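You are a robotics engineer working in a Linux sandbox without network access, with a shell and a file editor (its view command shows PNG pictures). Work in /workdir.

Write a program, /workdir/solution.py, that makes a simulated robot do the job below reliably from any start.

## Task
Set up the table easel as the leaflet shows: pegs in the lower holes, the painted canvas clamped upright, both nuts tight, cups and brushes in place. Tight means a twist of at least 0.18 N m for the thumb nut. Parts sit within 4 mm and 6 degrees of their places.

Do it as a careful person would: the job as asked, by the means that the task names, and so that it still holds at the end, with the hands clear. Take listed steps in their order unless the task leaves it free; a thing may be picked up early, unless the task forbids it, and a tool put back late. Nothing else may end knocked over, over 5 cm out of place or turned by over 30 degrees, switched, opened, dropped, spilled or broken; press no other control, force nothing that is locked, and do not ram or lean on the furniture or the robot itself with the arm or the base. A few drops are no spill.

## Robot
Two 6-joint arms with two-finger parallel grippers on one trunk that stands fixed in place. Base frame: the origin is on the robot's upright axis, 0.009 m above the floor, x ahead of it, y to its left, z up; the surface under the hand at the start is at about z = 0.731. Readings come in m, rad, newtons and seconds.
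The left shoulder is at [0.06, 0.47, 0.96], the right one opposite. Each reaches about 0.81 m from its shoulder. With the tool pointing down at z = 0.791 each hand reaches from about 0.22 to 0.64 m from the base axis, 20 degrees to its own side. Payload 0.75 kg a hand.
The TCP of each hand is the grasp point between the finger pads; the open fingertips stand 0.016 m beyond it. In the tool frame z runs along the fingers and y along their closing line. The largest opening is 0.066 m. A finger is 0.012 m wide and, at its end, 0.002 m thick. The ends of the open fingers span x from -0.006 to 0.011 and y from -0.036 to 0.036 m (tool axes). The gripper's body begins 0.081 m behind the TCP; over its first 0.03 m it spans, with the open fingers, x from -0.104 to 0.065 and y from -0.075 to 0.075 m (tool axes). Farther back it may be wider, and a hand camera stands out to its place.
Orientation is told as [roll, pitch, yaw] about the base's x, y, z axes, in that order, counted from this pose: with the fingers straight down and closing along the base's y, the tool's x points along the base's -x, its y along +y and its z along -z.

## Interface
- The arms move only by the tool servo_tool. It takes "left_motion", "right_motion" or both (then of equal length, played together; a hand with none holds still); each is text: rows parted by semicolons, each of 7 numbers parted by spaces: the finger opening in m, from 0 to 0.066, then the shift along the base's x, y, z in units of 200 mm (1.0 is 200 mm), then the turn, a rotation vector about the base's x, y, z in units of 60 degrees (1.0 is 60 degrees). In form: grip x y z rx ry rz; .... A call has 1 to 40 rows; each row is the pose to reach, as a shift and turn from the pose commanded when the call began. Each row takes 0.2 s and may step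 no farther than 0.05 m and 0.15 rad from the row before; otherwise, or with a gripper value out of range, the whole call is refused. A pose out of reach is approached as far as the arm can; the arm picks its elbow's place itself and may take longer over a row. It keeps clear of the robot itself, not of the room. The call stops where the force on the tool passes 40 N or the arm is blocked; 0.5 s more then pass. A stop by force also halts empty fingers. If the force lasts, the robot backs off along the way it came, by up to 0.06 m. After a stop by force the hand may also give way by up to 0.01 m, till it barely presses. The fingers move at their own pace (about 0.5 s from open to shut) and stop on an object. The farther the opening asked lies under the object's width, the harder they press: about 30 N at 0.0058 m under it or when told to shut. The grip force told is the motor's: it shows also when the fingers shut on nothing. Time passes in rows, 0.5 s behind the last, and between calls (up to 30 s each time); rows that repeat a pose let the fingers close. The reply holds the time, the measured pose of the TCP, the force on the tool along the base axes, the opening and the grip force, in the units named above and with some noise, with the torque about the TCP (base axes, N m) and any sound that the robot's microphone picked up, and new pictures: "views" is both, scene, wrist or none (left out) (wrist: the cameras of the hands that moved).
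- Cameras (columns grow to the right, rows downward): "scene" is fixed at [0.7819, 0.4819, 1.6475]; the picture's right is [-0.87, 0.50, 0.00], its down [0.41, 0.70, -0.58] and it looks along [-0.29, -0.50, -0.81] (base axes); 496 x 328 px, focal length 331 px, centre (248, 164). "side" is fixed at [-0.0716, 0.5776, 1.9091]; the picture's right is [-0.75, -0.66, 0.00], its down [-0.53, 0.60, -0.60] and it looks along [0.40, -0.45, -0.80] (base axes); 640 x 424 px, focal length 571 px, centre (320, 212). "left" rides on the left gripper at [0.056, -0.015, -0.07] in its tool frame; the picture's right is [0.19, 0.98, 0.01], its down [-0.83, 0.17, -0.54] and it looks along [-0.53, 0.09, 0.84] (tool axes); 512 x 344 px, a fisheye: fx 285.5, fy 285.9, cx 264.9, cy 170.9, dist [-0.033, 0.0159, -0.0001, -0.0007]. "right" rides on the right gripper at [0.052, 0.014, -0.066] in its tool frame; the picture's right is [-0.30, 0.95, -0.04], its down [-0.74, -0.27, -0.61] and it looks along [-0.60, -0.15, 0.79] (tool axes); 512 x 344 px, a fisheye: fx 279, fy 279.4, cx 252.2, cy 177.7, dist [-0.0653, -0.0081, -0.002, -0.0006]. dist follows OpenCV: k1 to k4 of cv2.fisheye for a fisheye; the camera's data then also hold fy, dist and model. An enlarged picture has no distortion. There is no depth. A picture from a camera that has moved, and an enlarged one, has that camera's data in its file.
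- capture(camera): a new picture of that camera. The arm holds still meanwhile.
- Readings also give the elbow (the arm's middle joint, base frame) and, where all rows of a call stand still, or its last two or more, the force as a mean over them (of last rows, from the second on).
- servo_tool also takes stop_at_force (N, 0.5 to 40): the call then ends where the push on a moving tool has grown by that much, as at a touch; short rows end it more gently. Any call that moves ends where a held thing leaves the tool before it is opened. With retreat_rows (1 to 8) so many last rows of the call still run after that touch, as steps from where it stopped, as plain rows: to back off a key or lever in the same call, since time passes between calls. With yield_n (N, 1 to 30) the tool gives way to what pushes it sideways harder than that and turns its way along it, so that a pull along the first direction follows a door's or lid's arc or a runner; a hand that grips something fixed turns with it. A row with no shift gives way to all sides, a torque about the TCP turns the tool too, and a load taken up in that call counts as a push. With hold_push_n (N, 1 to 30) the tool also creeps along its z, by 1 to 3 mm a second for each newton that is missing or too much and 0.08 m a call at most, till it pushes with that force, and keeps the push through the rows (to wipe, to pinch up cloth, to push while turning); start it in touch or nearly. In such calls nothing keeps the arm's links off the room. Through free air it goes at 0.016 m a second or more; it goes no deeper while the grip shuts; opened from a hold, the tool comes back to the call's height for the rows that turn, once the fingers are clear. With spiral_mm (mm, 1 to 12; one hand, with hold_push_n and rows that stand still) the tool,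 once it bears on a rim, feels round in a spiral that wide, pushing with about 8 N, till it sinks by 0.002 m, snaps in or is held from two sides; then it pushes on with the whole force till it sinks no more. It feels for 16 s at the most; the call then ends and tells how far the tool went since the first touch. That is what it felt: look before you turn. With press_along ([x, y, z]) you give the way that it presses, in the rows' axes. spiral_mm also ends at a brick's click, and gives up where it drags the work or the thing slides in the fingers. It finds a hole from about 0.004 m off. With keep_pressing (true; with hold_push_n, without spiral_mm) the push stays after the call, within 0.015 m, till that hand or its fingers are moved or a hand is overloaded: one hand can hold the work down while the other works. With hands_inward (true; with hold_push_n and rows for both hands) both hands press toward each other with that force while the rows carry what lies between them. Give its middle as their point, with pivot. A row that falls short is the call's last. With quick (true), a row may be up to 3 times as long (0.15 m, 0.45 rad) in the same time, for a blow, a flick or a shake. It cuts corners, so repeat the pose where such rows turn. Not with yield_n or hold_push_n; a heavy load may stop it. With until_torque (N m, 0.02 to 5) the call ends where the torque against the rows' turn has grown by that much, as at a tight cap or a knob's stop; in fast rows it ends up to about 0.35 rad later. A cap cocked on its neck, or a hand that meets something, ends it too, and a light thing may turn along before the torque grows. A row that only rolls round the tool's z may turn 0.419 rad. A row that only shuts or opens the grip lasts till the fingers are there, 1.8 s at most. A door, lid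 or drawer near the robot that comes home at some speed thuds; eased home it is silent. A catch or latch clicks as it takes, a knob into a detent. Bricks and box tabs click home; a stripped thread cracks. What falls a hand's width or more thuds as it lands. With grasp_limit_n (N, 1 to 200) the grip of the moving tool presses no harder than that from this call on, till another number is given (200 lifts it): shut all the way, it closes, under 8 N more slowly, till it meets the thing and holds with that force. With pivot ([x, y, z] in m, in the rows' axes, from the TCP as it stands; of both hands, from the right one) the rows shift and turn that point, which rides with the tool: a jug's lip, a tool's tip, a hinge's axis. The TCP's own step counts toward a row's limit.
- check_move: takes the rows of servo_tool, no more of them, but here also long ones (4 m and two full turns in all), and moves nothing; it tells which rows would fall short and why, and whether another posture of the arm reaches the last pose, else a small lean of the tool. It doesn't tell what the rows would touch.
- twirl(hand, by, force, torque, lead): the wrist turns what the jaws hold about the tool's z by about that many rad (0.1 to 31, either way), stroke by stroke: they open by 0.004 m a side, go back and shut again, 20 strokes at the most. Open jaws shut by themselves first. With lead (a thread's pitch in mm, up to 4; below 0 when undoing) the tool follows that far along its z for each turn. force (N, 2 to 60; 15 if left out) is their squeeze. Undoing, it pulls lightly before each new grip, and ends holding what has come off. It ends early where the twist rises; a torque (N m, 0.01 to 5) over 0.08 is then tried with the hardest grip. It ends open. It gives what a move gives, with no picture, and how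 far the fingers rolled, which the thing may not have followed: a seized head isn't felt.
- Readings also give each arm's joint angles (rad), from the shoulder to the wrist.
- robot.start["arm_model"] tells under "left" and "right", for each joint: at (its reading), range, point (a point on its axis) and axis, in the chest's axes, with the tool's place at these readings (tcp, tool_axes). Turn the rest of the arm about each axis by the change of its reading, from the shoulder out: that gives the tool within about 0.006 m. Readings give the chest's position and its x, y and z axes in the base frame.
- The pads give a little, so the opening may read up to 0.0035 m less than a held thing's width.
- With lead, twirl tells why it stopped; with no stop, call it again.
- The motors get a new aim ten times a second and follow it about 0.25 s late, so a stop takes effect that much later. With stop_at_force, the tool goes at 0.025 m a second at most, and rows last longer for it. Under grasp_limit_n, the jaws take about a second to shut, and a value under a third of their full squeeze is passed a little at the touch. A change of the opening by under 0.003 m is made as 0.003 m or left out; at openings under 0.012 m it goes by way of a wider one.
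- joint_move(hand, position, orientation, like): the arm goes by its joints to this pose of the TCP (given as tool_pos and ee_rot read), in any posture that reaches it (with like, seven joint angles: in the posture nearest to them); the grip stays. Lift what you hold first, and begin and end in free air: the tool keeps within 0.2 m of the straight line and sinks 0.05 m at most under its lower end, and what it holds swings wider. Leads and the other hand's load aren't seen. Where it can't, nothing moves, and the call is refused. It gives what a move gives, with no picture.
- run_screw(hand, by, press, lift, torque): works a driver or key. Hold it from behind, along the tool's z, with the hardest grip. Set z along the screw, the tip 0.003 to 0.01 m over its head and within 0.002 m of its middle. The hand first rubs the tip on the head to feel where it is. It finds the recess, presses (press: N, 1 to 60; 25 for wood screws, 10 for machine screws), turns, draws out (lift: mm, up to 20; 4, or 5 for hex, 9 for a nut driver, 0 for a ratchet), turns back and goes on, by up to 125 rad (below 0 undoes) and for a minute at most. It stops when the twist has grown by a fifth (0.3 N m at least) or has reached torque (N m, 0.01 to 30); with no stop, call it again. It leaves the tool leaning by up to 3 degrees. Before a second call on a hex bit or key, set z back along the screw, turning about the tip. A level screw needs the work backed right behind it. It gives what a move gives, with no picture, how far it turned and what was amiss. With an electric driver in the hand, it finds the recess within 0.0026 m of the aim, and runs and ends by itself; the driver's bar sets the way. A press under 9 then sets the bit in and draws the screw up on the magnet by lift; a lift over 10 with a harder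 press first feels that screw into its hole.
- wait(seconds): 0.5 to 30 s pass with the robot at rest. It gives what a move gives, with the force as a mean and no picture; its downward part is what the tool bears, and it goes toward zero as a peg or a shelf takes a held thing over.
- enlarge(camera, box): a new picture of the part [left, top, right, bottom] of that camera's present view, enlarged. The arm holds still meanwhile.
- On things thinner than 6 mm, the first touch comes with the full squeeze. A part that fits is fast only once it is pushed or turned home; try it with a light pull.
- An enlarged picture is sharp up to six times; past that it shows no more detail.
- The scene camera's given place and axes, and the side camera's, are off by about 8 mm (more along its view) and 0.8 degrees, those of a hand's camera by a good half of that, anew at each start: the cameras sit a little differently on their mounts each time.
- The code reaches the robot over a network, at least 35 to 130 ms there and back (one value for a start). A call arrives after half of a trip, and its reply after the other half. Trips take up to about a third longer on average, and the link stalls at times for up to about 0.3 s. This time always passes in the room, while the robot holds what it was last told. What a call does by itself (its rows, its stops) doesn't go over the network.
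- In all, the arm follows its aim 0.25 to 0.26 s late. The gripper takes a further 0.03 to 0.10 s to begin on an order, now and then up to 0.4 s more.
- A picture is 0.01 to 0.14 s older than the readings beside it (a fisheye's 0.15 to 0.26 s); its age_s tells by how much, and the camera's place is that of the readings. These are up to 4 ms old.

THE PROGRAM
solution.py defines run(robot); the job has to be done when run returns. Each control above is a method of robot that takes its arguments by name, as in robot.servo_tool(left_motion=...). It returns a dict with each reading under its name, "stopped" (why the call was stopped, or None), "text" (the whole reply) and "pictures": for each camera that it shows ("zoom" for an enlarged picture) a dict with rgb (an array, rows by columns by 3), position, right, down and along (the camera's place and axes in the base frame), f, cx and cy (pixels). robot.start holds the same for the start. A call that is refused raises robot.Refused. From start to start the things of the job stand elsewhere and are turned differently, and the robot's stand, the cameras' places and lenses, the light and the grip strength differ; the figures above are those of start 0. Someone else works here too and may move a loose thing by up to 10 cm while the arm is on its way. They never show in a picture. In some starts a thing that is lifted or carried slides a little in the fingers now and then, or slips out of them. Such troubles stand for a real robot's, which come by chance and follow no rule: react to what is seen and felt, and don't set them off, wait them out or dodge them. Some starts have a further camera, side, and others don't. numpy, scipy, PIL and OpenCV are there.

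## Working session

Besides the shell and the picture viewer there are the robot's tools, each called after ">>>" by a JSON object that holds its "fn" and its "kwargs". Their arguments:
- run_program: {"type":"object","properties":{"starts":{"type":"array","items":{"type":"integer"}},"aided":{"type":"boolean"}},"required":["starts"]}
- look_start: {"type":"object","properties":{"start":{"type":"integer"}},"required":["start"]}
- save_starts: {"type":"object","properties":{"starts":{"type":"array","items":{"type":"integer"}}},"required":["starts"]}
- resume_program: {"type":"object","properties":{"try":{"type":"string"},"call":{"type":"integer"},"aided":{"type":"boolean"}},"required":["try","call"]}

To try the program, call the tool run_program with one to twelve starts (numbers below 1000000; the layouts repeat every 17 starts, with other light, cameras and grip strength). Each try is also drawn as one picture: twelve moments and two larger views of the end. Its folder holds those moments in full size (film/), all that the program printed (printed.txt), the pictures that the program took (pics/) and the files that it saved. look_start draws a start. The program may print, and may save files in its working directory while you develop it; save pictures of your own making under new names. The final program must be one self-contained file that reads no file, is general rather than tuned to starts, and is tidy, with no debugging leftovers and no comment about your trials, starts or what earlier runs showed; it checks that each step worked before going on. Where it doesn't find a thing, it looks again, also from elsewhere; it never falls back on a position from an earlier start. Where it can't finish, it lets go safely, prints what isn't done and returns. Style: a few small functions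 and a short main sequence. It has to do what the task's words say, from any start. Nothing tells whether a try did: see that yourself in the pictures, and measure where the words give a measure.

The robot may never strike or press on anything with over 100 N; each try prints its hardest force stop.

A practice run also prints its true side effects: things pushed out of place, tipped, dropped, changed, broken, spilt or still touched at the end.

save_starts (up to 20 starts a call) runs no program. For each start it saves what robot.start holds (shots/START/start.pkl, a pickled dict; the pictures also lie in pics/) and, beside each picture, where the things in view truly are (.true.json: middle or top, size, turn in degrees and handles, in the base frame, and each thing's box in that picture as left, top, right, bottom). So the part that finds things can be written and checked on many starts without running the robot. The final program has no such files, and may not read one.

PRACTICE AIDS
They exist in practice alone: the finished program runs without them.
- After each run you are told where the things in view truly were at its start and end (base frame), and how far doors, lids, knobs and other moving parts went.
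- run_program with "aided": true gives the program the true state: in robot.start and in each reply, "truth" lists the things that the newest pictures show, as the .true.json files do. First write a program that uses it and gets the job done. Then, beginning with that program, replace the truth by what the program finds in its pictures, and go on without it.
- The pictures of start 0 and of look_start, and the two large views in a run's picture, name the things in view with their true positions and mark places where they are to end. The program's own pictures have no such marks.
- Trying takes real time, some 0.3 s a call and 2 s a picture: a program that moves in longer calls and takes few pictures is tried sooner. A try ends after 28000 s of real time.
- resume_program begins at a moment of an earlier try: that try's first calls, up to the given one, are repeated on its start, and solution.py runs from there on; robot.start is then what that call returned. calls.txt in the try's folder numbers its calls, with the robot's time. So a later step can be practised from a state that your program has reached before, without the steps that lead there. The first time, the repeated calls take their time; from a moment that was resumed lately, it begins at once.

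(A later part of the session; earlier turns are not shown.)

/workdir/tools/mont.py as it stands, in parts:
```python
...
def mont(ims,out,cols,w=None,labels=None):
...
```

```bash
cd /workdir && cat tools/arm0.py && cat tools/calib_geo.py && cat tmp/g4.py && cat tools/truths.py tools/mont.py
```

```text
DOWN=np.diag([-1.,1,-1])
class Arm0:
    def __init__(s,robot,n):
        s.r=robot;s.n=n;s.s=-1 if n=='left' else 1;s.S=np.array([.06,-.47*s.s,.96]);s.last=robot.start;s.cmd=s.read();s.grip=.066;s.log=[]
    def read(s): return pose(s.last[s.n+'_tool_pos'],Rotation.from_euler('xyz',s.last[s.n+'_ee_rot']).as_matrix()@DOWN)
    def q(s): return np.delete(s.last[s.n+'_joint angles'],2)
    def fk(s,q):
        R=turn(Z*s.s*q[0])@turn(Y*q[1]);p=s.S+R@(.0596,0,.3);R=R@turn(Y*q[2]);p=p+R@(0,0,.3)
        R=R@turn(Z*s.s*q[3])@turn(Y*q[4])@turn(Z*s.s*q[5]);return pose(p+R@(0,0,.1997),R)
    def ik(s,T,sg=1):
        w=T[:3,3]-.1997*T[:3,2]-s.S;d=norm(w);L=np.hypot(.0596,.3);a0=np.arctan2(.0596,.3)
        if d>.6: return None
        q1=np.arctan2(w[1],w[0]);e=np.arccos((d*d-L*L-.09)/(2*L*.3));q2=np.arctan2(np.hypot(w[0],w[1]),w[2])-np.arctan2(.3*np.sin(e),L+.3*np.cos(e))-a0;q3=e+a0
        M=(turn(Z*q1)@turn(Y*(q2+q3))).T@T[:3,:3]
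        q5=sg*np.arccos(M[2,2]);q4=np.arctan2(sg*M[1,2],sg*M[0,2]);q6=np.arctan2(sg*M[2,1],-sg*M[2,0])
        return np.array([s.s*q1,q2,q3,s.s*q4,q5,s.s*q6])
    def rows(s,Ts,grip=None,**kw):
        if grip is not None: s.grip=grip
        t=';'.join(' '.join('%.6f'%v for v in np.r_[s.grip,twist_to(s.cmd,T)/np.repeat([.2,np.pi/3],3)]) for T in Ts)
        s.last=s.r.servo_tool(**{s.n+'_motion':t},**kw);s.cmd=Ts[-1]
        if s.last['stopped'] or 'reach' in s.last['text']: print('STOP',s.last['stopped'],[l for l in s.last['text'].split('\n') if ':' not in l or 'reach' in l]);s.cmd=s.read()
        return s.last
    def go(s,T,step=.04,hold=0,**kw):
        d=twist_to(s.cmd,T);n=int(max(1,np.ceil(norm(d[:3])/step),np.ceil(norm(d[3:])/.13)))
        return s.rows([nudged(s.cmd,d*k/n) for k in range(1,n+1)]+[T]*hold,**kw)
def tool(p,heading=0,tilt=0,roll=0):
    return pose(p,turn(Z*heading)@turn(-Y*tilt)@DOWN@turn(Z*roll))
def slim(r): return {k:v for k,v in r.items() if k!='pictures'}
def jgo(A,q1,hold=0):
    q0=A.ik(A.cmd);n=1
    while True:
        Ts=[A.fk(q0+(q1-q0)*k/n) for k in range(n+1)]
        ds=[twist_to(a,b) for a,b in zip(Ts,Ts[1:])]
        if max(max(norm(d[:3])/.045,norm(d[3:])/.14) for d in ds)<1: break
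        n+=1
    Ts=Ts[1:]+[Ts[-1]]*hold
    for k in range(0,len(Ts),15): A.rows(Ts[k:k+15])
# offline: joint fit of shape parameters and per-picture poses
import sys,pickle;sys.path[:0]=['/workdir/src','/workdir/tools']
from a_geometry import *
np.set_printoptions(precision=4,suppress=True,linewidth=170)
def darkmask(v,th=45):
    m=(cv2.GaussianBlur(v.rgb,(0,0),1.5).max(2)<th).astype(np.uint8)
    n,lab,st,_=cv2.connectedComponentsWithStats(m)
    H,W=m.shape;out=np.zeros_like(m)
    for i in range(1,n):
        x,y,w,h,a=st[i]
        if a>300 and (x==0 or y==0 or x+w==W or y+h==H): out[lab==i]=1
    v.free=1-cv2.dilate(out,np.ones((13,13),np.uint8));v.free[:3]=0;v.free[-3:]=0;v.free[:,:3]=0;v.free[:,-3:]=0
def pts_all(sh,eye):
    point,tangent,face,other,radius,dark=np.split(sh.rows,[3,6,9,12,13],1)
    sight=unit(eye-point);point=point+radius*unit(np.cross(tangent,sight))
    facing=np.maximum((face*sight).sum(1),(other*sight).sum(1))>0.08
    keep=(facing|(radius[:,0]!=0))&(norm(np.cross(tangent,sight))>0.2)
    return point,tangent,dark,keep
def match(v,sh,T,rng):
    eye=carry(inverse(T),v.pose[:3,3]);p,t,d,keep=pts_all(sh,eye)
    keep&=~sh.hides(eye,p)
    uv=v.pixels(carry(T,p));keep&=v.shows(uv)
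    idx=np.where(keep)[0];p,t,d,uv=p[idx],t[idx],d[idx],uv[idx]
    tg=unit(v.pixels(carry(T,p+t*1e-4))-uv);n=np.c_[-tg[:,1],tg[:,0]]
    pol=np.sign(((v.pixels(carry(T,p+d*1e-4))-uv)*n).sum(1))*(norm(d)>0)
    K=12;step=rng/K;off=np.arange(-K-1,K+2)*step
    img=v.blurred(step*0.8)
    prof=sum(sample(img,uv[:,None]+off[None,:,None]*n[:,None]+a*max(1.5,step)*tg[:,None]) for a in(-1,0,1))/3
    g=(prof[:,2:]-prof[:,:-2])/2/step*max(1,step)/(prof.mean((1,2),keepdims=True)+12)
    s=norm(g)*np.where(pol[:,None]*g.sum(2)>0,0.1,1)
    o=off[1:-1];sw=s*np.exp(-0.5*(o/(rng*0.6))**2)
    pk=np.zeros_like(s,bool);pk[:,1:-1]=(s[:,1:-1]>=s[:,:-2])&(s[:,1:-1]>=s[:,2:])
    k=np.clip((sw*pk).argmax(1),1,2*K-1);r=np.arange(len(k));a,b,c=s[r,k-1],s[r,k],s[r,k+1]
    dd=o[k]+step*np.clip(0.5*(a-c)/(a-2*b+c-1e-9),-1,1)
    w=np.minimum(b/0.08,1)**2*pk[r,k]
    return idx,uv+dd[:,None]*n,n,w
def resid(v,sh,T,m):
    eye=carry(inverse(T),v.pose[:3,3]);p=pts_all(sh,eye)[0][m[0]]
    return ((v.pixels(carry(T,p))-m[1])*m[2]).sum(1)
def draw(v,items,scale=1):
    im=cv2.resize(v.rgb[...,::-1],None,fx=scale,fy=scale,interpolation=cv2.INTER_CUBIC).copy()
    for sh,T in items:
        eye=carry(inverse(T),v.pose[:3,3]);p,t,d=sh.outline(eye);p=p[~sh.hides(eye,p)]
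        for u in v.pixels(carry(T,p)):
            if abs(u).max()<3000: cv2.circle(im,tuple(((u+.5)*scale*4-2).round().astype(int).tolist()),3,(0,255,0),-1,cv2.LINE_AA,2)
    return im
def coarse(v,sh,T,span=.025,step=.002,yaws=(-3,-1.5,0,1.5,3),zs=(-.008,0,.008)):
    eye=carry(inverse(T),v.pose[:3,3]);p,t,d=sh.outline(eye);k=~sh.hides(eye,p);p,t,d=p[k],t[k],d[k]
    sub=max(1,len(p)//250);p,t=p[::sub],t[::sub]
    sg=v.focus[0]*step/norm(eye)*0.6
    img=np.log(v.blurred(sg)+12);gx=cv2.Sobel(img,-1,1,0)/8*sg*v.free[...,None];gy=cv2.Sobel(img,-1,0,1)/8*sg*v.free[...,None]
    g=np.arange(-span,span+1e-9,step);S=np.stack(np.meshgrid(g,g,[0]),-1).reshape(-1,3);best=(-1,)
    for yw in yaws:
      for z in zs:
        Q=nudged(T,np.array([0,0,z,0,0,yw*DEG]));P=carry(Q,p);uv=v.pixels(P);tg=unit(v.pixels(carry(Q,p+t*1e-4))-uv)
        U=v.pixels(P[None]+S[:,None]);a=sample(gx,U,border=cv2.BORDER_CONSTANT);b=sample(gy,U,border=cv2.BORDER_CONSTANT)
        s=np.minimum(norm(-a*tg[None,:,1:]+b*tg[None,:,:1]),.15)-np.minimum(norm(a*tg[None,:,:1]+b*tg[None,:,1:]),.15)
        s=s.mean(1);k=s.argmax()
        if s[k]>best[0]: best=(s[k],shifted(Q,S[k]))
    return best[1]
def bundle(make,par,free,views,Ts,sched,groups=None,sig=(.02,.06)):
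    groups=groups or list(range(len(views)));G=max(groups)+1;Ts=list(Ts);T0=list(Ts)
    for rng,geo in sched:
        sh=make(par);fr=free if geo else []
        ms=[match(v,sh,Ts[g],rng*v.focus[0]/280 if rng>2.6 else rng*1.3) for v,g in zip(views,groups)]
        for it in range(3):
            sh=make(par);shs=[make({**par,k:par[k]+1e-3}) for k in fr];N=6*G+len(fr);H=np.zeros((N,N));b=np.zeros(N);rs=[]
            for v,g,m in zip(views,groups,ms):
                r=resid(v,sh,Ts[g],m);J=np.zeros((len(r),N))
                for k in range(6): J[:,6*g+k]=(resid(v,sh,nudged(Ts[g],np.eye(6)[k]*1e-6),m)-r)/1e-6
                for k,s2 in enumerate(shs): J[:,6*G+k]=(resid(v,s2,Ts[g],m)-r)/1e-3 if len(s2.rows)==len(sh.rows) else 0
                c=max(.3,rng*.25);w=m[3]/(1+(r/c)**2)/c**2;H+=J.T@(J*w[:,None]);b+=J.T@(w*r);rs.append(np.median(abs(r[m[3]>.3])) if (m[3]>.3).any() else -1)
            for g in range(G):
                W=1/np.repeat(sig,3)**2 if len(sig)==2 else 1/np.array(sig)**2;i=np.arange(6)+6*g;H[i,i]+=W;b[i]+=W*twist_to(T0[g],Ts[g])
            i=np.arange(6*G,N);H[i,i]+=1
            d=-np.linalg.solve(H,b)
            Ts=[nudged(T,d[6*g:6*g+6]) for g,T in enumerate(Ts)];par={**par,**{k:par[k]+d[6*G+j] for j,k in enumerate(fr)}}
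    print('median resid',np.round(rs,2));print({k:round(float(v),2) for k,v in par.items()})
    return par,Ts
_edge=Shape.edge
def frozen(make):
    counts=[]
    def mk(par):
        st={'i':0}
        def edge(self,a,b,face,other=None,dark=(0,0,0),radius=0.0,gap=3.0):
            L=norm(np.array(b,float)-np.array(a,float))
            if st['i']>=len(counts): counts.append(max(1,int(round(L/gap))))
            c=counts[st['i']];st['i']+=1
            return _edge(self,a,b,face,other,dark,radius,L/c)
        Shape.edge=edge
        try: return make(par)
        finally: Shape.edge=_edge
    return mk
import sys;sys.path[:0]=['/workdir/src','/workdir/tools','/workdir/tmp']
from calib_geo import *
from scipy.optimize import least_squares
np.set_printoptions(precision=2)
DOWN=np.diag([-1.,1,-1])
def fk(s,q,frames=False):
    S=np.array([.06,-.47*s,.96]);ax=[];R=turn(Z*s*q[0]);ax.append((S,Z*s));ax.append((S,R[:,1]));R=R@turn(Y*q[1]);p=S+R@(.0596,0,.3);ax.append((p,R[:,1]));R=R@turn(Y*q[2]);p=p+R@(0,0,.3)
    ax.append((p,R[:,2]*s));R=R@turn(Z*s*q[3]);ax.append((p,R[:,1]));R=R@turn(Y*q[4]);ax.append((p,R[:,2]*s));R=R@turn(Z*s*q[5]);T=pose(p+R@(0,0,.1997),R)
    return (T,ax) if frames else T
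def grav(s,q):
    T,ax=fk(s,q,True);E=ax[2][0];W=ax[3][0];S=ax[0][0]
    ms=[(0.8,(S+E)/2+ (E-S)*.2,1),(0.9,(E+W)/2,2),(0.9,W+T[:3,2]*.08,5)]
    return np.array([sum(np.cross(c-p,-Z*9.8*m)@a for m,c,k in ms if k>=j) for j,(p,a) in enumerate(ax)])
res=pickle.load(open('tmp/cams.pkl','rb'))
if __name__=='__main__':
 for run,(B,out) in res.items():
  for n,s in(('left',-1),('right',1)):
    D=[o for o in out if o[0]==n and o[-1]<.3]
    Q=[np.delete(o[1][n+'_joint angles'],2) for o in D]
    Tr=[pose(o[1][n+'_tool_pos'],Rotation.from_euler('xyz',o[1][n+'_ee_rot']).as_matrix()@DOWN) for o in D]
    M=inverse(Tr[0])@D[0][3]
    G=[grav(s,q) for q in Q]
    print(run,n,'fk-read rms',np.std([twist_to(fk(s,q),T) for q,T in zip(Q,Tr)],0)*1000)
    def model(v,kind,i):
        q=Q[i];T=D[i][3]@inverse(M)
        if 'j' in kind: T=fk(s,q+v[6:12]+('g' in kind)*G[i]*v[12:18]*.01)@inverse(fk(s,q))@T
        if 'w' in kind: T=nudged(T,v[18:24])
        if 'b' in kind: T=nudged(T,v[18:24],np.array([.06,-.47*s,.96]))
        return T@nudged(np.eye(4),v[:6])@M
    for kind in('','w','b','j','jg','jgw'):
        def f(v):
            r=[]
            for i,o in enumerate(D):
                C=model(v,kind,i);Ct=B@o[4];d=twist_to(inverse(C)@B,inverse(Ct)@B);r.append(d*np.repeat([1000,1000*.15],3))
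            return np.r_[np.ravel(r),v*2]
        r=least_squares(f,np.zeros(24));e=r.fun[:-24].reshape(-1,6)
        print('  ',kind.ljust(4),'rms mm %.2f deg %.2f'%(np.sqrt((e[:,:3]**2).sum(1).mean()),np.sqrt((e[:,3:]**2).sum(1).mean())/150/DEG),'cam',r.x[:6]/np.repeat([MM,DEG],3),*(['dq',r.x[6:12]/DEG] if 'j' in kind else []),*(['g',r.x[12:18]*.01/DEG] if 'g' in kind else []),*(['w',r.x[18:]/np.repeat([MM,DEG],3)] if 'w' in kind or 'b' in kind else []))
import json,glob,pickle,sys
def things(s):
    out=[]
    for f in sorted(glob.glob(f'/workdir/shots/{s}/pics/*.true.json')):
        for t in json.load(open(f))['things']:
            if not any(o['name']==t['name'] and o['centre']==t['centre'] for o in out): out.append(t)
    return out
if __name__=='__main__':
    for s in map(int,sys.argv[1:]):
        d=pickle.load(open(f'/workdir/shots/{s}/start.pkl','rb'))
        print('start',s,d['left_tool_pos'],d['right_tool_pos'],[(k,v['rgb'].shape[:2],v['f'],list(v['position'].round(2).tolist())) for k,v in d['pictures'].items() if k in('scene','side')])
        print('  '+'; '.join(f"{t['name'].split()[0][:5] if 'brush' in t['name'] or 'rail' in t['name'] else t['name'].split()[-1]} {t['centre'][0]*1000:.0f},{t['centre'][1]*1000:.0f},{t['foot_top_z'][0]*1000:.0f}-{t['foot_top_z'][1]*1000:.0f} y{t['yaw']:.0f}"+(f" T{t['tilt']}" if t['tilt'] else '') for t in things(s)))
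import sys,cv2,numpy as np
def mont(ims,out,cols,w=None,labels=None):
    ims=[cv2.imread(i) if isinstance(i,str) else i for i in ims]
    if w: ims=[cv2.resize(i,(w,int(i.shape[0]*w/i.shape[1])),interpolation=cv2.INTER_AREA if w<i.shape[1] else cv2.INTER_CUBIC) for i in ims]
    H=max(i.shape[0] for i in ims);W=max(i.shape[1] for i in ims)
    rows=(len(ims)+cols-1)//cols
    M=np.zeros((H*rows,W*cols,3),np.uint8)
    for k,i in enumerate(ims):
        M[k//cols*H:k//cols*H+i.shape[0],k%cols*W:k%cols*W+i.shape[1]]=i
        if labels: cv2.putText(M,str(labels[k]),(k%cols*W+3,k//cols*H+14),0,0.5,(0,255,255),1)
    cv2.imwrite(out,M)
if __name__=='__main__':
    out,cols,w=sys.argv[1],int(sys.argv[2]),int(sys.argv[3])
    fs=sys.argv[4:]
    mont(fs,out,cols,w or None,[f.split('/')[-3][-10:]+'/'+f.split('/')[-1][:-4] if f.count('/')>=2 else f for f in fs])
```

View /workdir/start0/pics/000_side.png

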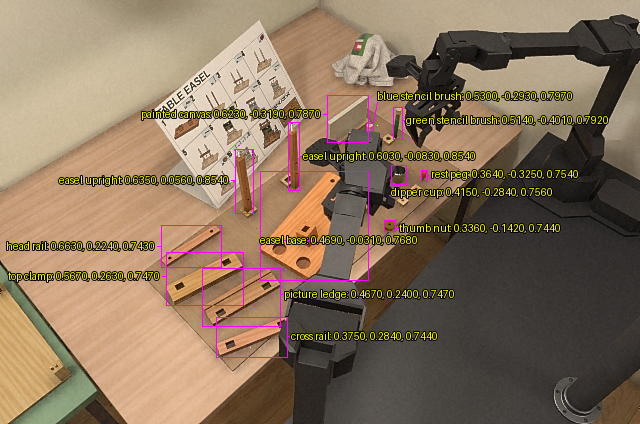

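```bash
cd /workdir && cat tmp/g2.py && python -c "
import pickle,sys,cv2
sys.path[:0]=['tools']
from mont import mont
L=pickle.load(open('runs/008_start0/looks.pkl','rb'))
ims=[l[2][1]['rgb'][...,::-1].copy() for l in L]
mont(ims,'tmp/m.png',5,400,list(range(len(ims))))
"; python tools/truths.py 0 1 2 3
```

```text
import sys;sys.path[:0]=['/workdir/src','/workdir/tools']
from calib_geo import *
from mont import mont
def make(p):
    s=Shape().block((-148,-p['w'],0),(148,p['w'],p['h']),gap=5)
    for x in(p['s1'],p['s2']):
        t=np.tan(p['lean']*DEG);a,b,H=p['a'],p['b'],p['H']
        k=Shape().prism([(-b,-b*t),(b,b*t),(b,H),(-b,H)],-a,a,3).solid((-a,-b,0),(a,b,H)).slot(0,p['hy'],H,p['l'],p['d'])
        s.join(k,pose(np.array([x,p['sy'],p['h']])*MM,turn(-X*p['lean']*DEG)))
    for y in(p['c1'],p['c2']): s.ring((p['cx'],y,p['h']),p['cr'],dark=True,count=40)
    for k in '123': s.ring((p['bx'],p['b'+k],p['h']),p['r'+k],dark=True)
    return s
make=frozen(make)
if __name__=='__main__':
  par=dict(w=75,h=22,lean=10,hy=0,s1=-60,s2=60,a=19,b=17,sy=-5,H=38,l=19,d=15,c1=-35,c2=35,cx=-122,cr=17,bx=126,b1=-46,b2=0,b3=46,r1=5.3,r2=5.5,r3=5.6)
  Bt,d=pickle.load(open('runs/010_start0/looks.pkl','rb'))
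  B=flat_pose(*Bt['centre'][:2],Bt['foot_top_z'][0],Bt['yaw']*DEG)
  vs=[];gs=[];Ts=[]
  for o in d:
    if len(o[2])<2: continue
    for p in o[2]: v=View(p);darkmask(v);vs.append(v);gs.append(len(Ts))
    Ts.append(coarse(vs[-2],make(par),B,span=.03))
  par,Ts=bundle(make,par,[k for k in par if k!='w'],vs,Ts,[(8,0),(8,0),(6,0),(6,1),(5,1),(4,1),(4,1),(3,1),(3,1),(2,1),(2,1)],gs)
  for T in Ts: print(twist_to(B,T)/np.repeat([MM,DEG],3))
  mont([draw(v,[(make(par),Ts[g])],1) for v,g in list(zip(vs,gs))[1::2][:6]],'tmp/m.png',3)
  pickle.dump((par,Ts),open('tmp/base.pkl','wb'))
start 0 [0.2763, 0.0829, 1.0609] [0.305, -0.1785, 1.0772] [('scene', (328, 496), 331.4, [0.78, 0.48, 1.65]), ('side', (424, 640), 570.9, [-0.07, 0.58, 1.91])]
  base 469,-31,737-799 y-83; upright 635,56,737-972 y87; peg 364,-325,737-771 y-155; upright 603,-83,737-972 y98; peg 355,12,737-771 y116; cross 375,284,737-751 y65; ledge 467,240,737-758 y76; clamp 567,263,737-757 y-106; head 663,224,737-749 y-98; canvas 623,-319,737-837 y87; cup 415,-284,737-775 y107; cup 499,-517,731-769 y-92; blue 530,-293,737-858 y-135; green 514,-401,737-848 y-108; yello 503,-238,737-838 y-61; nut 336,-142,737-752 y-28
start 1 [0.3501, 0.0334, 0.9851] [0.3772, -0.4561, 1.0557] [('scene', (328, 496), 322.0, [0.61, 0.61, 1.43]), ('side', (424, 640), 582.5, [0.16, 1.19, 1.86])]
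  base 466,-111,746-809 y-100; upright 633,-15,746-981 y88; peg 344,-102,746-780 y-111; upright 627,-155,746-981 y88; peg 488,-358,746-780 y-129; cross 379,175,746-760 y88; ledge 453,174,746-767 y76; clamp 574,167,746-766 y91; head 647,174,746-758 y-78; canvas 628,-390,746-846 y88; cup 441,-288,746-784 y114; cup 396,-554,740-778 y34; blue 531,-430,746-867 y90; green 531,-321,746-857 y120; yello 504,-392,746-847 y-60; nut 389,-398,746-761 y12
start 2 [0.2646, 0.1164, 1.087] [0.3151, -0.1588, 1.0359] [('scene', (328, 496), 318.6, [0.11, 0.83, 1.39]), ('side', (424, 640), 582.5, [0.15, -0.0, 1.82])]
  base 408,69,736-799 y-87; upright 566,175,736-971 y94; peg 553,-152,736-770 y-166; upright 576,35,736-971 y-89; peg 312,-53,736-770 y40; cross 257,412,736-750 y-89; ledge 383,350,736-757 y87; clamp 476,368,736-756 y81; head 576,388,736-748 y62; canvas 601,-199,736-836 y94; cup 318,-275,736-774 y47; cup 355,-318,736-774 y149; blue 491,-295,736-857 y-172; green 493,-167,736-847 y110; yello 501,-205,736-837 y105; nut 587,-300,736-751 y-1
start 3 [0.3465, 0.0616, 0.9905] [0.3282, -0.2593, 1.1212] [('scene', (328, 496), 320.5, [0.9, 0.58, 1.44]), ('side', (424, 640), 479.3, [0.23, 0.1, 1.83])]
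  base 416,-30,751-814 y-93; upright 598,81,751-986 y85; peg 305,-33,751-785 y102; upright 587,-59,751-986 y85; peg 286,-228,751-785 y96; cross 341,265,751-765 y66; ledge 445,237,751-772 y100; clamp 533,221,751-771 y83; head 617,339,751-763 y154; canvas 578,-294,751-851 y85; cup 351,-268,751-789 y-24; cup 420,-451,745-783 y-45; blue 478,-286,751-872 y-66; green 483,-221,751-862 y-146; yello 451,-360,751-852 y47; nut 414,-275,751-766 y-113
```

View /workdir/tmp/leafB.png

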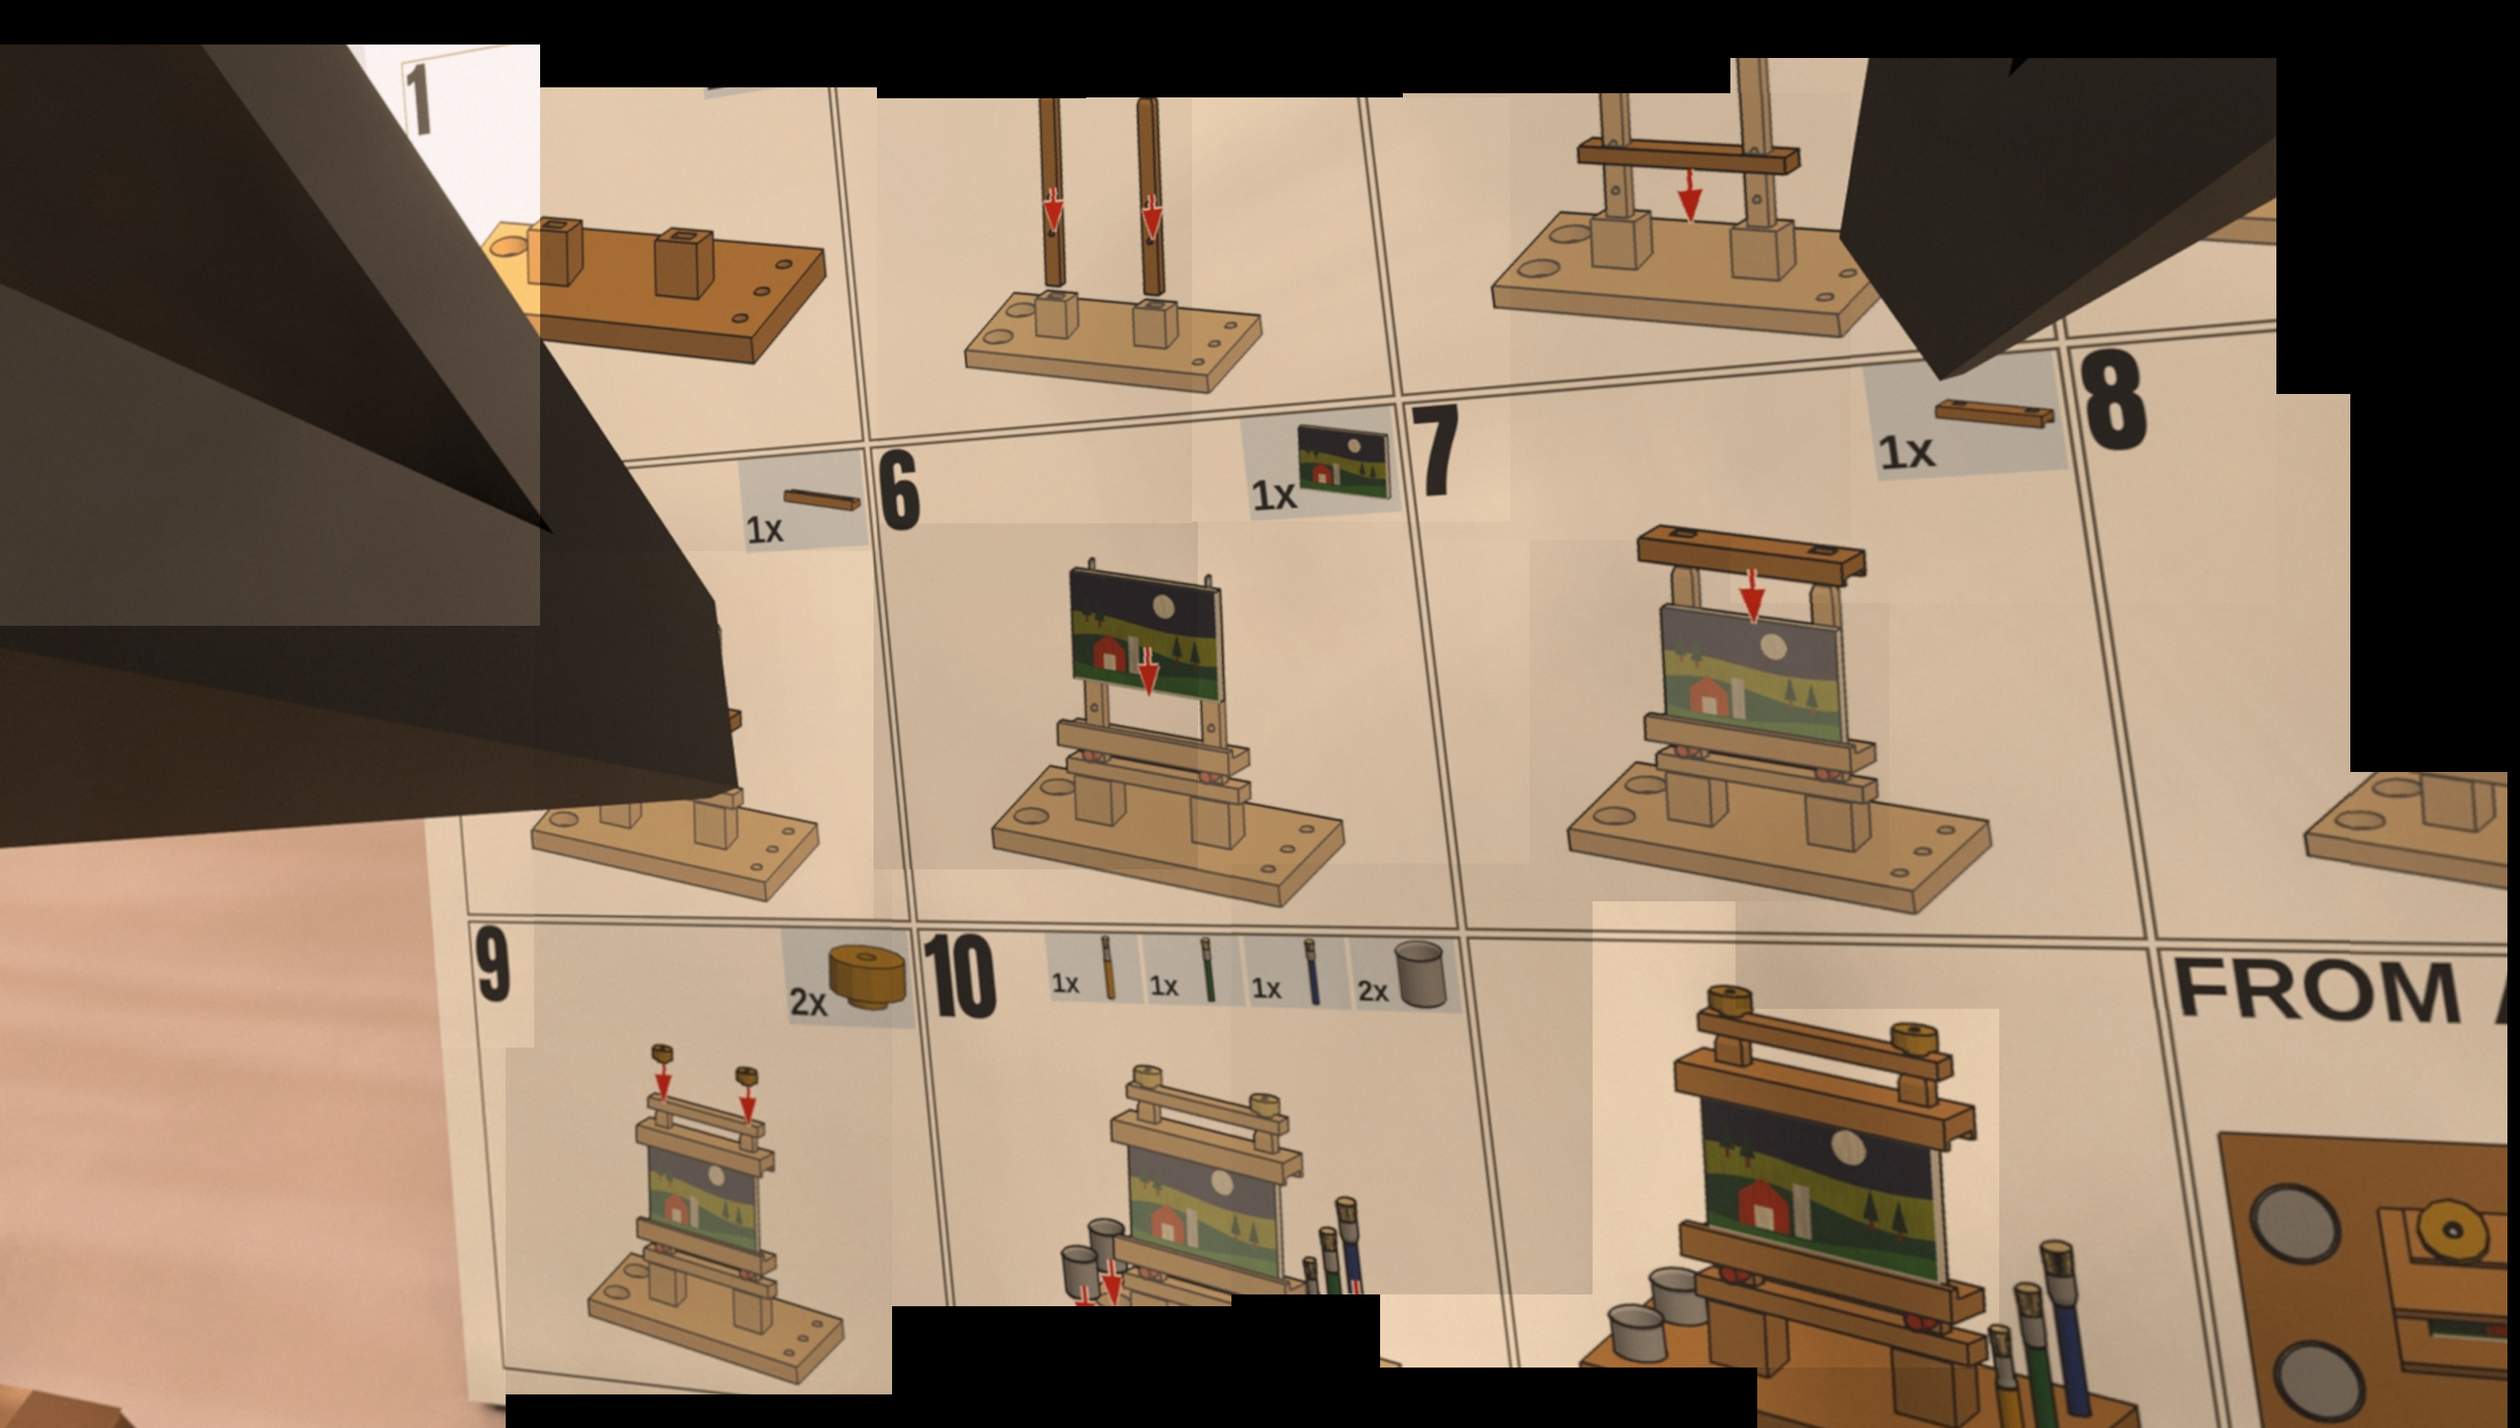

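View /workdir/tmp/m.png

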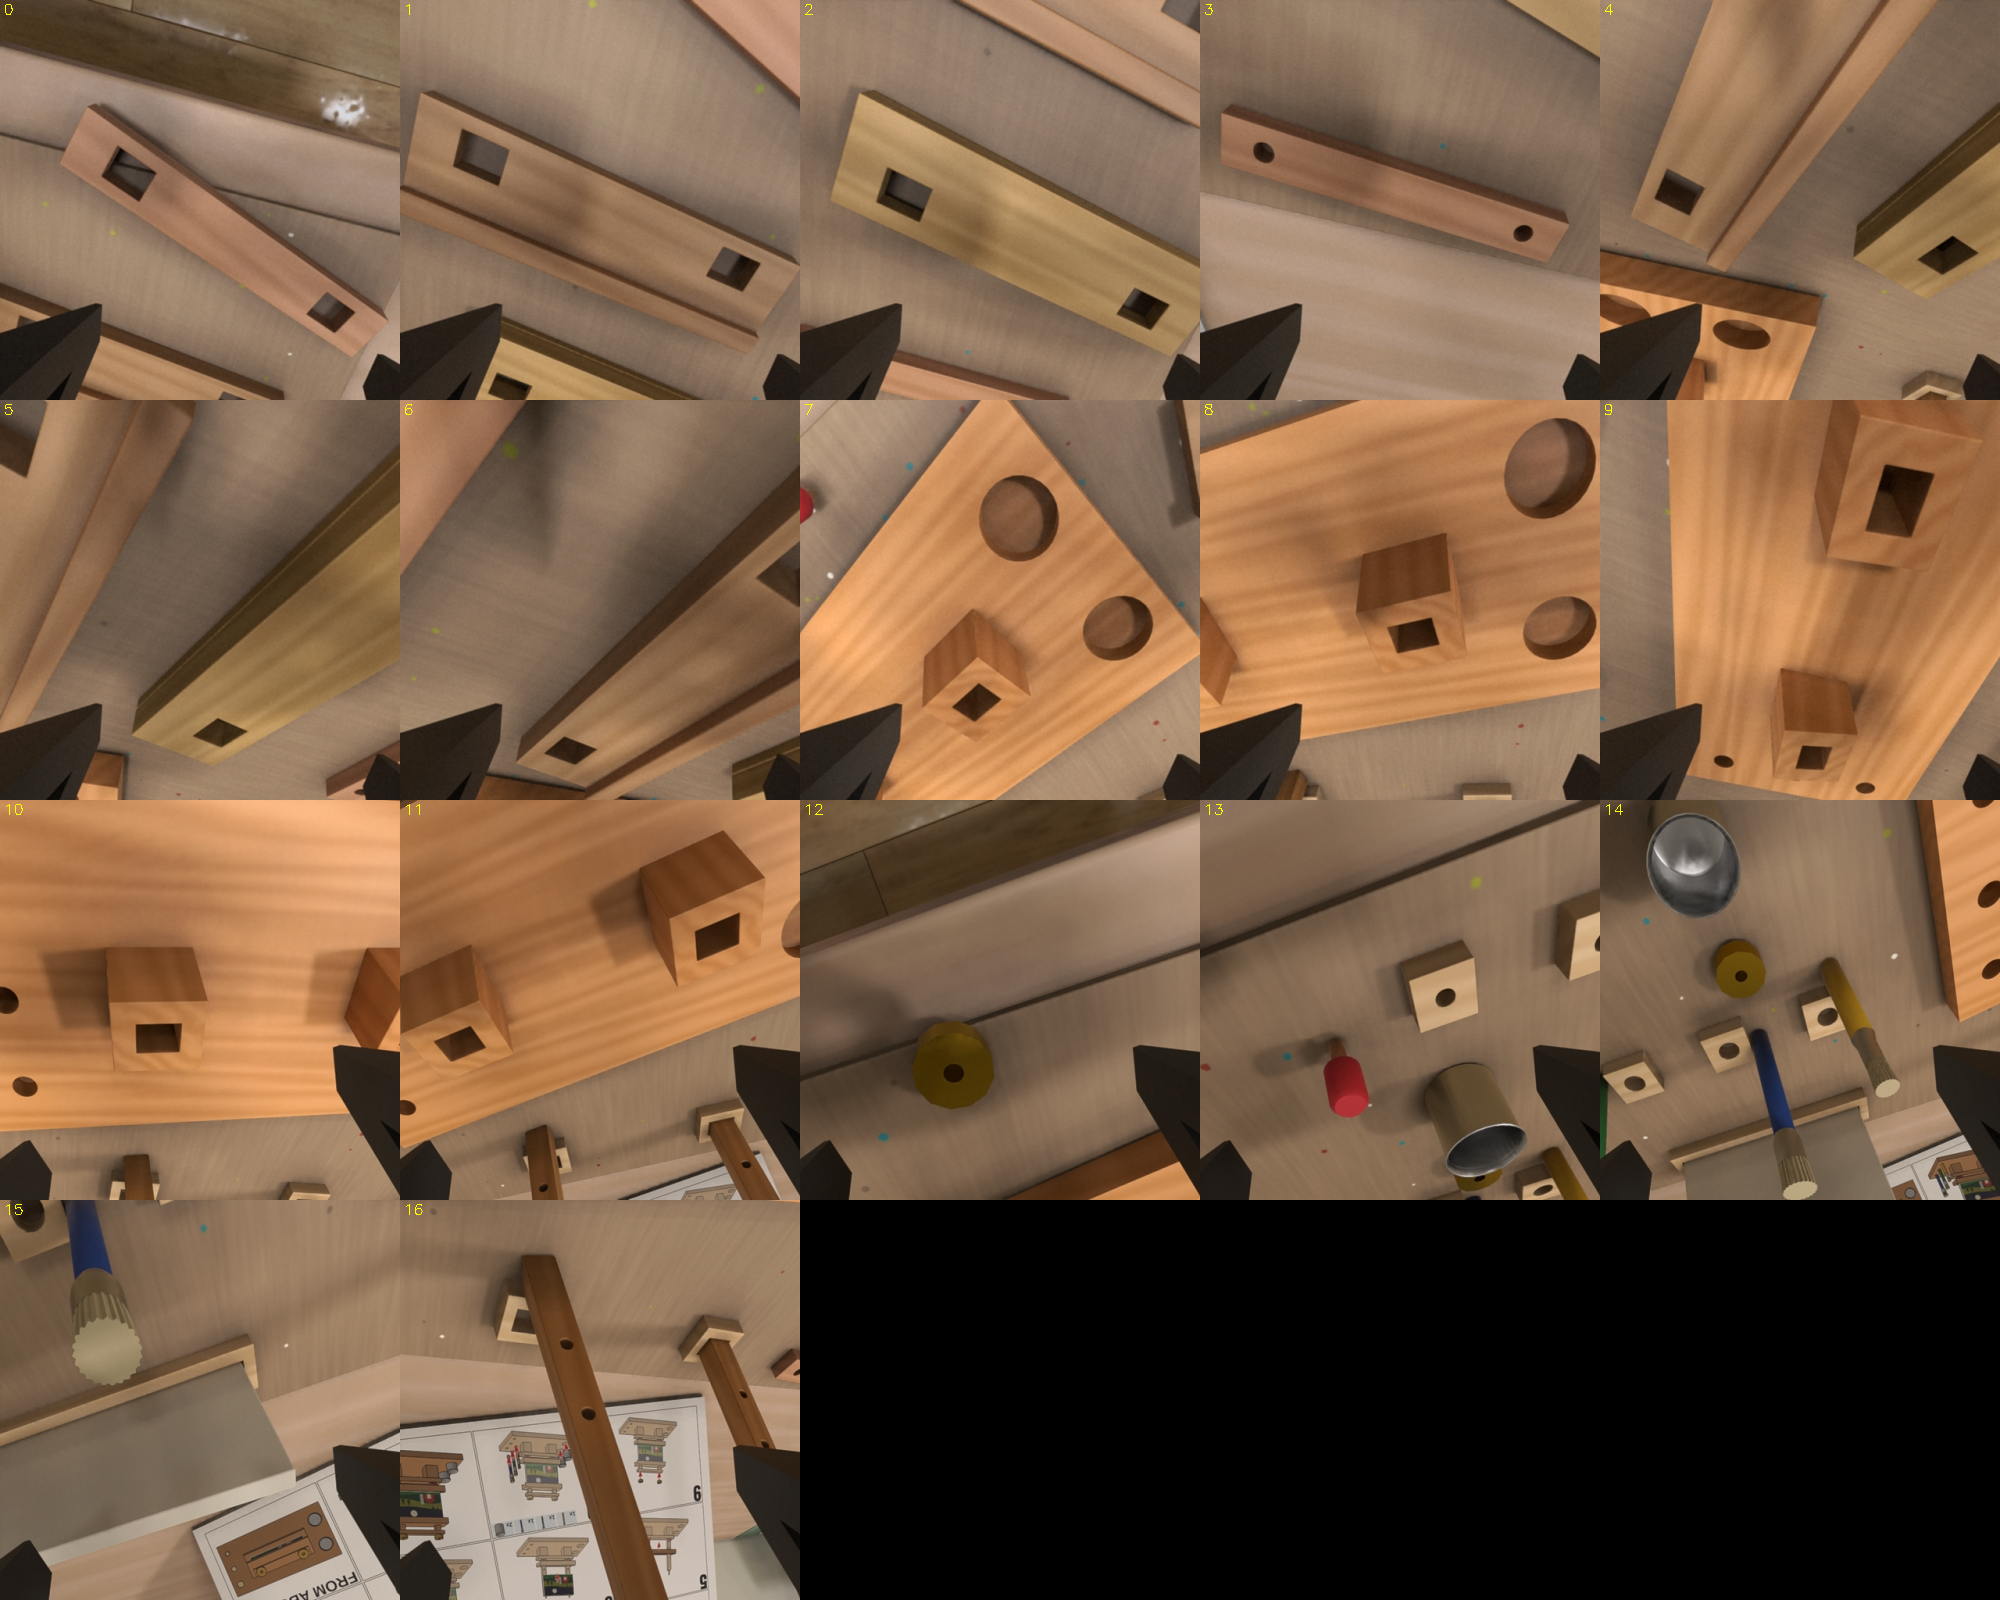

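```bash
cd /workdir && tail -40 solution.py; head -c 2500 runs/011_start0/printed.txt; ls runs/011_start0; python tools/truths.py 4 5 6 7 8 9 10 11 12 13 14 15 16 | grep -v ^start | sed -e 's/,7[0-9][0-9]-[0-9]*//g'
```

```text
    def rows(s,Ts,grip=None,**kw):
        if grip is not None: s.grip=grip
        t=';'.join(' '.join('%.6f'%v for v in np.r_[s.grip,twist_to(s.cmd,T)/np.repeat([.2,np.pi/3],3)]) for T in Ts)
        s.last=s.r.servo_tool(**{s.n+'_motion':t},**kw);s.cmd=Ts[-1]
        if s.last['stopped'] or 'reach' in s.last['text']: print('STOP',s.last['stopped'],[l for l in s.last['text'].split('\n') if ':' not in l or 'reach' in l]);s.cmd=s.read()
        return s.last
    def go(s,T,step=.04,hold=0,**kw):
        d=twist_to(s.cmd,T);n=int(max(1,np.ceil(norm(d[:3])/step),np.ceil(norm(d[3:])/.13)))
        return s.rows([nudged(s.cmd,d*k/n) for k in range(1,n+1)]+[T]*hold,**kw)
def tool(p,heading=0,tilt=0,roll=0):
    return pose(p,turn(Z*heading)@turn(-Y*tilt)@DOWN@turn(Z*roll))
def slim(r): return {k:v for k,v in r.items() if k!='pictures'}
def jgo(A,q1,hold=0):
    q0=A.ik(A.cmd);n=1
    while True:
        Ts=[A.fk(q0+(q1-q0)*k/n) for k in range(n+1)]
        ds=[twist_to(a,b) for a,b in zip(Ts,Ts[1:])]
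        if max(max(norm(d[:3])/.045,norm(d[3:])/.14) for d in ds)<1: break
        n+=1
    Ts=Ts[1:]+[Ts[-1]]*hold
    for k in range(0,len(Ts),15): A.rows(Ts[k:k+15])
import pickle
np.set_printoptions(precision=1,suppress=True,linewidth=170)
def run(robot):
    t0=time.time();log=[]
    for n in ('left','right'):
        A=Arm0(robot,n)
        T=tool([.33,-A.s*.3,1.03],0,0)
        A.last=robot.joint_move(hand=n,position=T[:3,3].tolist(),orientation=[0,0,0]);A.cmd=T
        print(n,'sync',twist_to(T,A.read())*1000,A.last['time_s'])
        for T in (tool([.33,-A.s*.3,.95],0,0),tool([.42,-A.s*.1,.93],A.s*.8,.2),tool([.45,-A.s*.05,1.1],A.s*.8,.6,1.5),tool([.40,-A.s*.05,.92],A.s*1.4,1.0,-1)):
            q=A.ik(T);jgo(A,q);e=lambda:(A.ik(A.cmd)-A.ik(A.read()))*1000
            o=[e()]
            for a,b,k in((0,.04,3),(.04,.05,2),(.05,-.01,3),(-.01,-.02,2),(-.02,.04,1)):
                A.rows([A.fk(q+(a+(b-a)*(i+1)/k)*np.array([1,1,-1,1,1,1])) for i in range(k)]);o.append(e()*np.array([1,1,-1,1,1,1]))
            print('q',q,'band',(o[2]-o[4])/2,'bias',(o[2]+o[4])/2,'fast',o[1]-o[2],o[3]-o[4],o[5]-o[2])
            log.append((n,q,o))
        jgo(A,A.ik(tool([.3,-A.s*.4,1.05])))
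    print(time.time()-t0,A.last['time_s'])
    pickle.dump(log,open('log.pkl','wb'))
left sync [ 0.2 -0.8 -6.4 12.  18.  -2.1] 1.5
q [ 0.6 -0.1  2.  -0.   1.2  0.6] band [ 1.4 11.4 10.2  4.7  8.1  1.1] bias [ -1.2 -14.9   1.8   0.4  -4.9   1.4] fast [-1.7  0.5  2.1  2.1 -1.7 -5.8] [ 1.   1.8  0.8 -1.8 -0.9 -1.2] [ 0.2  3.   1.   2.7 -5.5  2.8]
q [ 0.8  0.5  1.4  0.   1.1 -0. ] band [ 2.5 13.7  4.7  4.2  0.5  5.7] bias [ -1.2 -21.    7.7   3.8   0.6  -3.3] fast [-1.5 -2.  -5.7 -1.7 -5.2 -6.6] [ 1.1 -0.1 -3.5 -0.7 -4.6  1.4] [-6.4  0.9 -1.2 -1.5 -0.9 -0.5]
q [ 0.8  0.4  1.  -0.   1.1 -1.5] band [ 0.7 15.1  7.2  4.6  2.7  1.6] bias [ -1.5 -21.8   6.2   3.   -4.1  -2.5] fast [ 0.5  0.3  1.3 -2.8  1.2  2.3] [ 3.8 -3.1 -5.1 -6.3 -3.8 10.5] [ -3.1  -5.5 -11.5  -4.9  -0.    7.6]
q [ 0.7  0.4  1.9  1.5  0.6 -1. ] band [ 1.6 12.8  5.5  4.   3.1 -0.9] bias [  0.4 -17.5  10.1  -1.3  -1.1   5.3] fast [ 0.1  2.8  3.1  5.   5.5 -0.5] [ 2.9  2.7  1.2  3.2 -0.7 -4.3] [-1.8  2.8  0.9  7.   1.1 -3.1]
right sync [  0.8   1.1  -6.7 -11.   21.    0.1] 38.4
q [ 0.6 -0.1  2.   0.   1.2  0.6] band [1.5 7.8 5.2 5.3 1.7 3.1] bias [  3.9 -13.8   3.3  -0.6  -4.    2.8] fast [-3.1  1.3  0.2  0.1  1.9 -6.6] [-1.6 -2.2 -5.9  0.1 -4.7  3.4] [-2.5  6.7  8.4  4.1  4.5 -5.2]
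q [ 0.8  0.5  1.4  0.   1.1 -0. ] band [ 3.  14.   7.7  3.5  3.2  4.5] bias [ -0.3 -20.3   6.4   2.1  -3.4   0.4] fast [-0.3  1.9  7.6 -3.8  7.9  0.9] [ 4.6  2.1  4.4 -3.9  2.9  8.1] [-6.9 -4.5 -3.7 -1.6  0.9  0.1]
q [ 0.8  0.4  1.  -0.   1.1  1.5] band [ 1.5 16.3  8.7  5.3  5.3 -0.2] bias [  1.2 -15.   18.9   0.7   5.5   0.8] fast [-1.6 -0.2  0.8  1.1 -0.2 -2. ] [ 3.4  0.7 -1.2  1.  -0.8 -0.4] [-1.9 -1.6  3.5 -2.  -1.2  7.7]
q [ 0.7  0.4  1.9  1.5  0.6 -3. ] band [ 3.3 13.3  8.9 -4.4  3.3  8.7] bias [ -0.5 -17.5   5.2   9.3   1.1  -3.7] fast [  0.7  -2.8  -5.2  10.7  -1.5 -12.4] [ 1.1 -1.6 -2.9 -6.  -0.4  2.8] [-2.1 -0.4  2.2 13.  -0.3 -8. ]
50.6387403011322 78.6
calls.txt
film
film.png
log.pkl
pics
printed.txt
solution.py
  base 417,66 y-83; upright 565,190 y80; peg 324,-67 y-16; upright 586,52 y103; peg 464,-142 y-51; cross 275,289 y-96; ledge 470,360 y-69; clamp 368,324 y86; head 581,395 y-14; canvas 627,-210 y95; cup 450,-186 y-147; cup 534,-340 y-142; blue 526,-305 y147; green 526,-132 y49; yello 508,-237 y49; nut 572,-212 y-111
  base 369,-55 y-95; upright 558,25 y85; peg 463,-303 y-159; upright 546,-115 y85; peg 577,-359 y-66; cross 297,244 y85; ledge 410,234 y88; clamp 492,226 y81; head 582,149 y56; canvas 537,-350 y85; cup 327,-250 y24; cup 362,-452 y143; blue 410,-400 y41; green 433,-367 y142; yello 443,-277 y68; nut 259,-349 y21
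  base 456,-51 y78; upright 631,79 y86; peg 535,-260 y90; upright 619,-60 y85; peg 369,-223 y99; cross 361,251 y84; ledge 451,269 y78; clamp 555,270 y-82; head 644,275 y91; canvas 609,-295 y85; cup 419,-250 y-107; cup 458,-471 y-64; blue 500,-326 y17; green 509,-287 y-66; yello 515,-222 y-64; nut 619,-404 y-27
  base 373,-8 y-87; upright 572,103 y88; peg 594,-341 y-36; upright 567,-37 y88; peg 334,-288 y-79; cross 310,292 y86; ledge 402,280 y83; clamp 485,259 y93; head 575,267 y101; canvas 568,-272 y88; cup 262,-61 y-17 T20; cup 423,-391 y-89; blue 453,-247 y-156; green 470,-203 y160; yello 465,-333 y52; nut 259,-396 y-125 T7
  base 424,-158 y-72; upright 576,-32 y87; peg 284,-70 y-51; upright 569,-172 y-96; peg 499,-415 y-54; cross 302,176 y86; ledge 425,164 y81; clamp 517,159 y-82; head 595,209 y132; canvas 568,-407 y87; cup 285,-118 y32; cup 367,-482 y-72; blue 468,-402 y85; green 449,-330 y-77; yello 465,-467 y-9; nut 285,-283 y-3
  base 399,24 y-77; upright 561,131 y110; peg 304,-15 y-107; upright 593,-9 y91; peg 311,-134 y-20; cross 336,283 y-87; ledge 400,285 y99; clamp 493,308 y-91; head 592,231 y-65; canvas 609,-244 y91; cup 304,-97 y-127; cup 543,-347 y-154; blue 511,-312 y-157; green 514,-267 y-139; yello 508,-203 y144; nut 456,-161 y-68
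  base 416,-8 y-88; upright 581,99 y-84; peg 493,-237 y52; upright 569,-37 y100; peg 306,-231 y-9; cross 305,254 y-93; ledge 487,246 y110; clamp 377,248 y-93; head 562,278 y96; canvas 631,-273 y96; cup 444,-286 y-112; cup 586,-357 y-108; blue 539,-348 y111; green 527,-308 y158; yello 525,-219 y69; nut 325,-333 y-5 T37
  base 390,-57 y-87; upright 581,-12 y78; peg 247,-331 y107; upright 575,-155 y-90; peg 260,-363 y64; cross 365,249 y73; ledge 648,227 y-147; clamp 509,199 y-115; head 461,221 y64; canvas 560,-360 y83; cup 385,-245 y139; cup 498,-415 y-47; blue 461,-348 y18; green 453,-413 y41; yello 473,-259 y-147; nut 403,-340 y176
  base 391,-45 y107; upright 617,47 y92; peg 472,-289 y6; upright 593,-110 y88; peg 324,-233 y-167; cross 354,242 y-100; ledge 440,248 y-95; clamp 552,205 y106; head 673,262 y23 T4; canvas 622,-328 y89; cup 564,-297 y-42; cup 594,-427 y-91; blue 501,-319 y25; green 512,-283 y172; yello 522,-413 y-123; nut 308,-328 y-51 T30
  base 417,55 y-87; upright 590,172 y95; peg 301,-315 y178; upright 594,32 y92; peg 307,-31 y-35; cross 324,426 y-109; ledge 390,337 y-110; clamp 489,376 y-96; head 604,392 y-89; canvas 611,-203 y92; cup 463,-169 y134; cup 455,-246 y-80; blue 494,-252 y154; green 511,-206 y-156; yello 509,-141 y-44; nut 552,-182 y-35
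  base 423,-110 y97; upright 552,20 y90; peg 271,-335 y-55; upright 552,-120 y90; peg 283,-422 y64; cross 327,224 y86; ledge 402,194 y91; clamp 475,216 y98; head 581,284 y-148; canvas 562,-355 y90; cup 296,-238 y70; cup 350,-536 y12; blue 442,-434 y-14; green 484,-350 y41; yello 462,-290 y90; nut 284,-154 y24
  base 428,-25 y-77; upright 600,100 y96; peg 336,-110 y-2; upright 613,-39 y96; peg 357,-273 y49; cross 291,297 y-67; ledge 385,238 y94; clamp 489,256 y122; head 592,388 y10; canvas 644,-273 y95; cup 316,-177 y-15 T15; cup 591,-321 y102; blue 550,-346 y-106; green 519,-236 y-168; yello 544,-282 y-39; nut 350,-435 y18 T7
  base 415,-43 y-84; upright 587,71 y70; peg 585,-305 y-160; upright 576,-97 y83; peg 259,-335 y-52; cross 366,220 y65; ledge 450,255 y79; clamp 549,227 y86; head 633,242 y-117; canvas 556,-332 y83; cup 370,-247 y-118; cup 501,-359 y-139; blue 458,-356 y-180; green 470,-300 y129; yello 459,-231 y109; nut 296,-55 y-112
```

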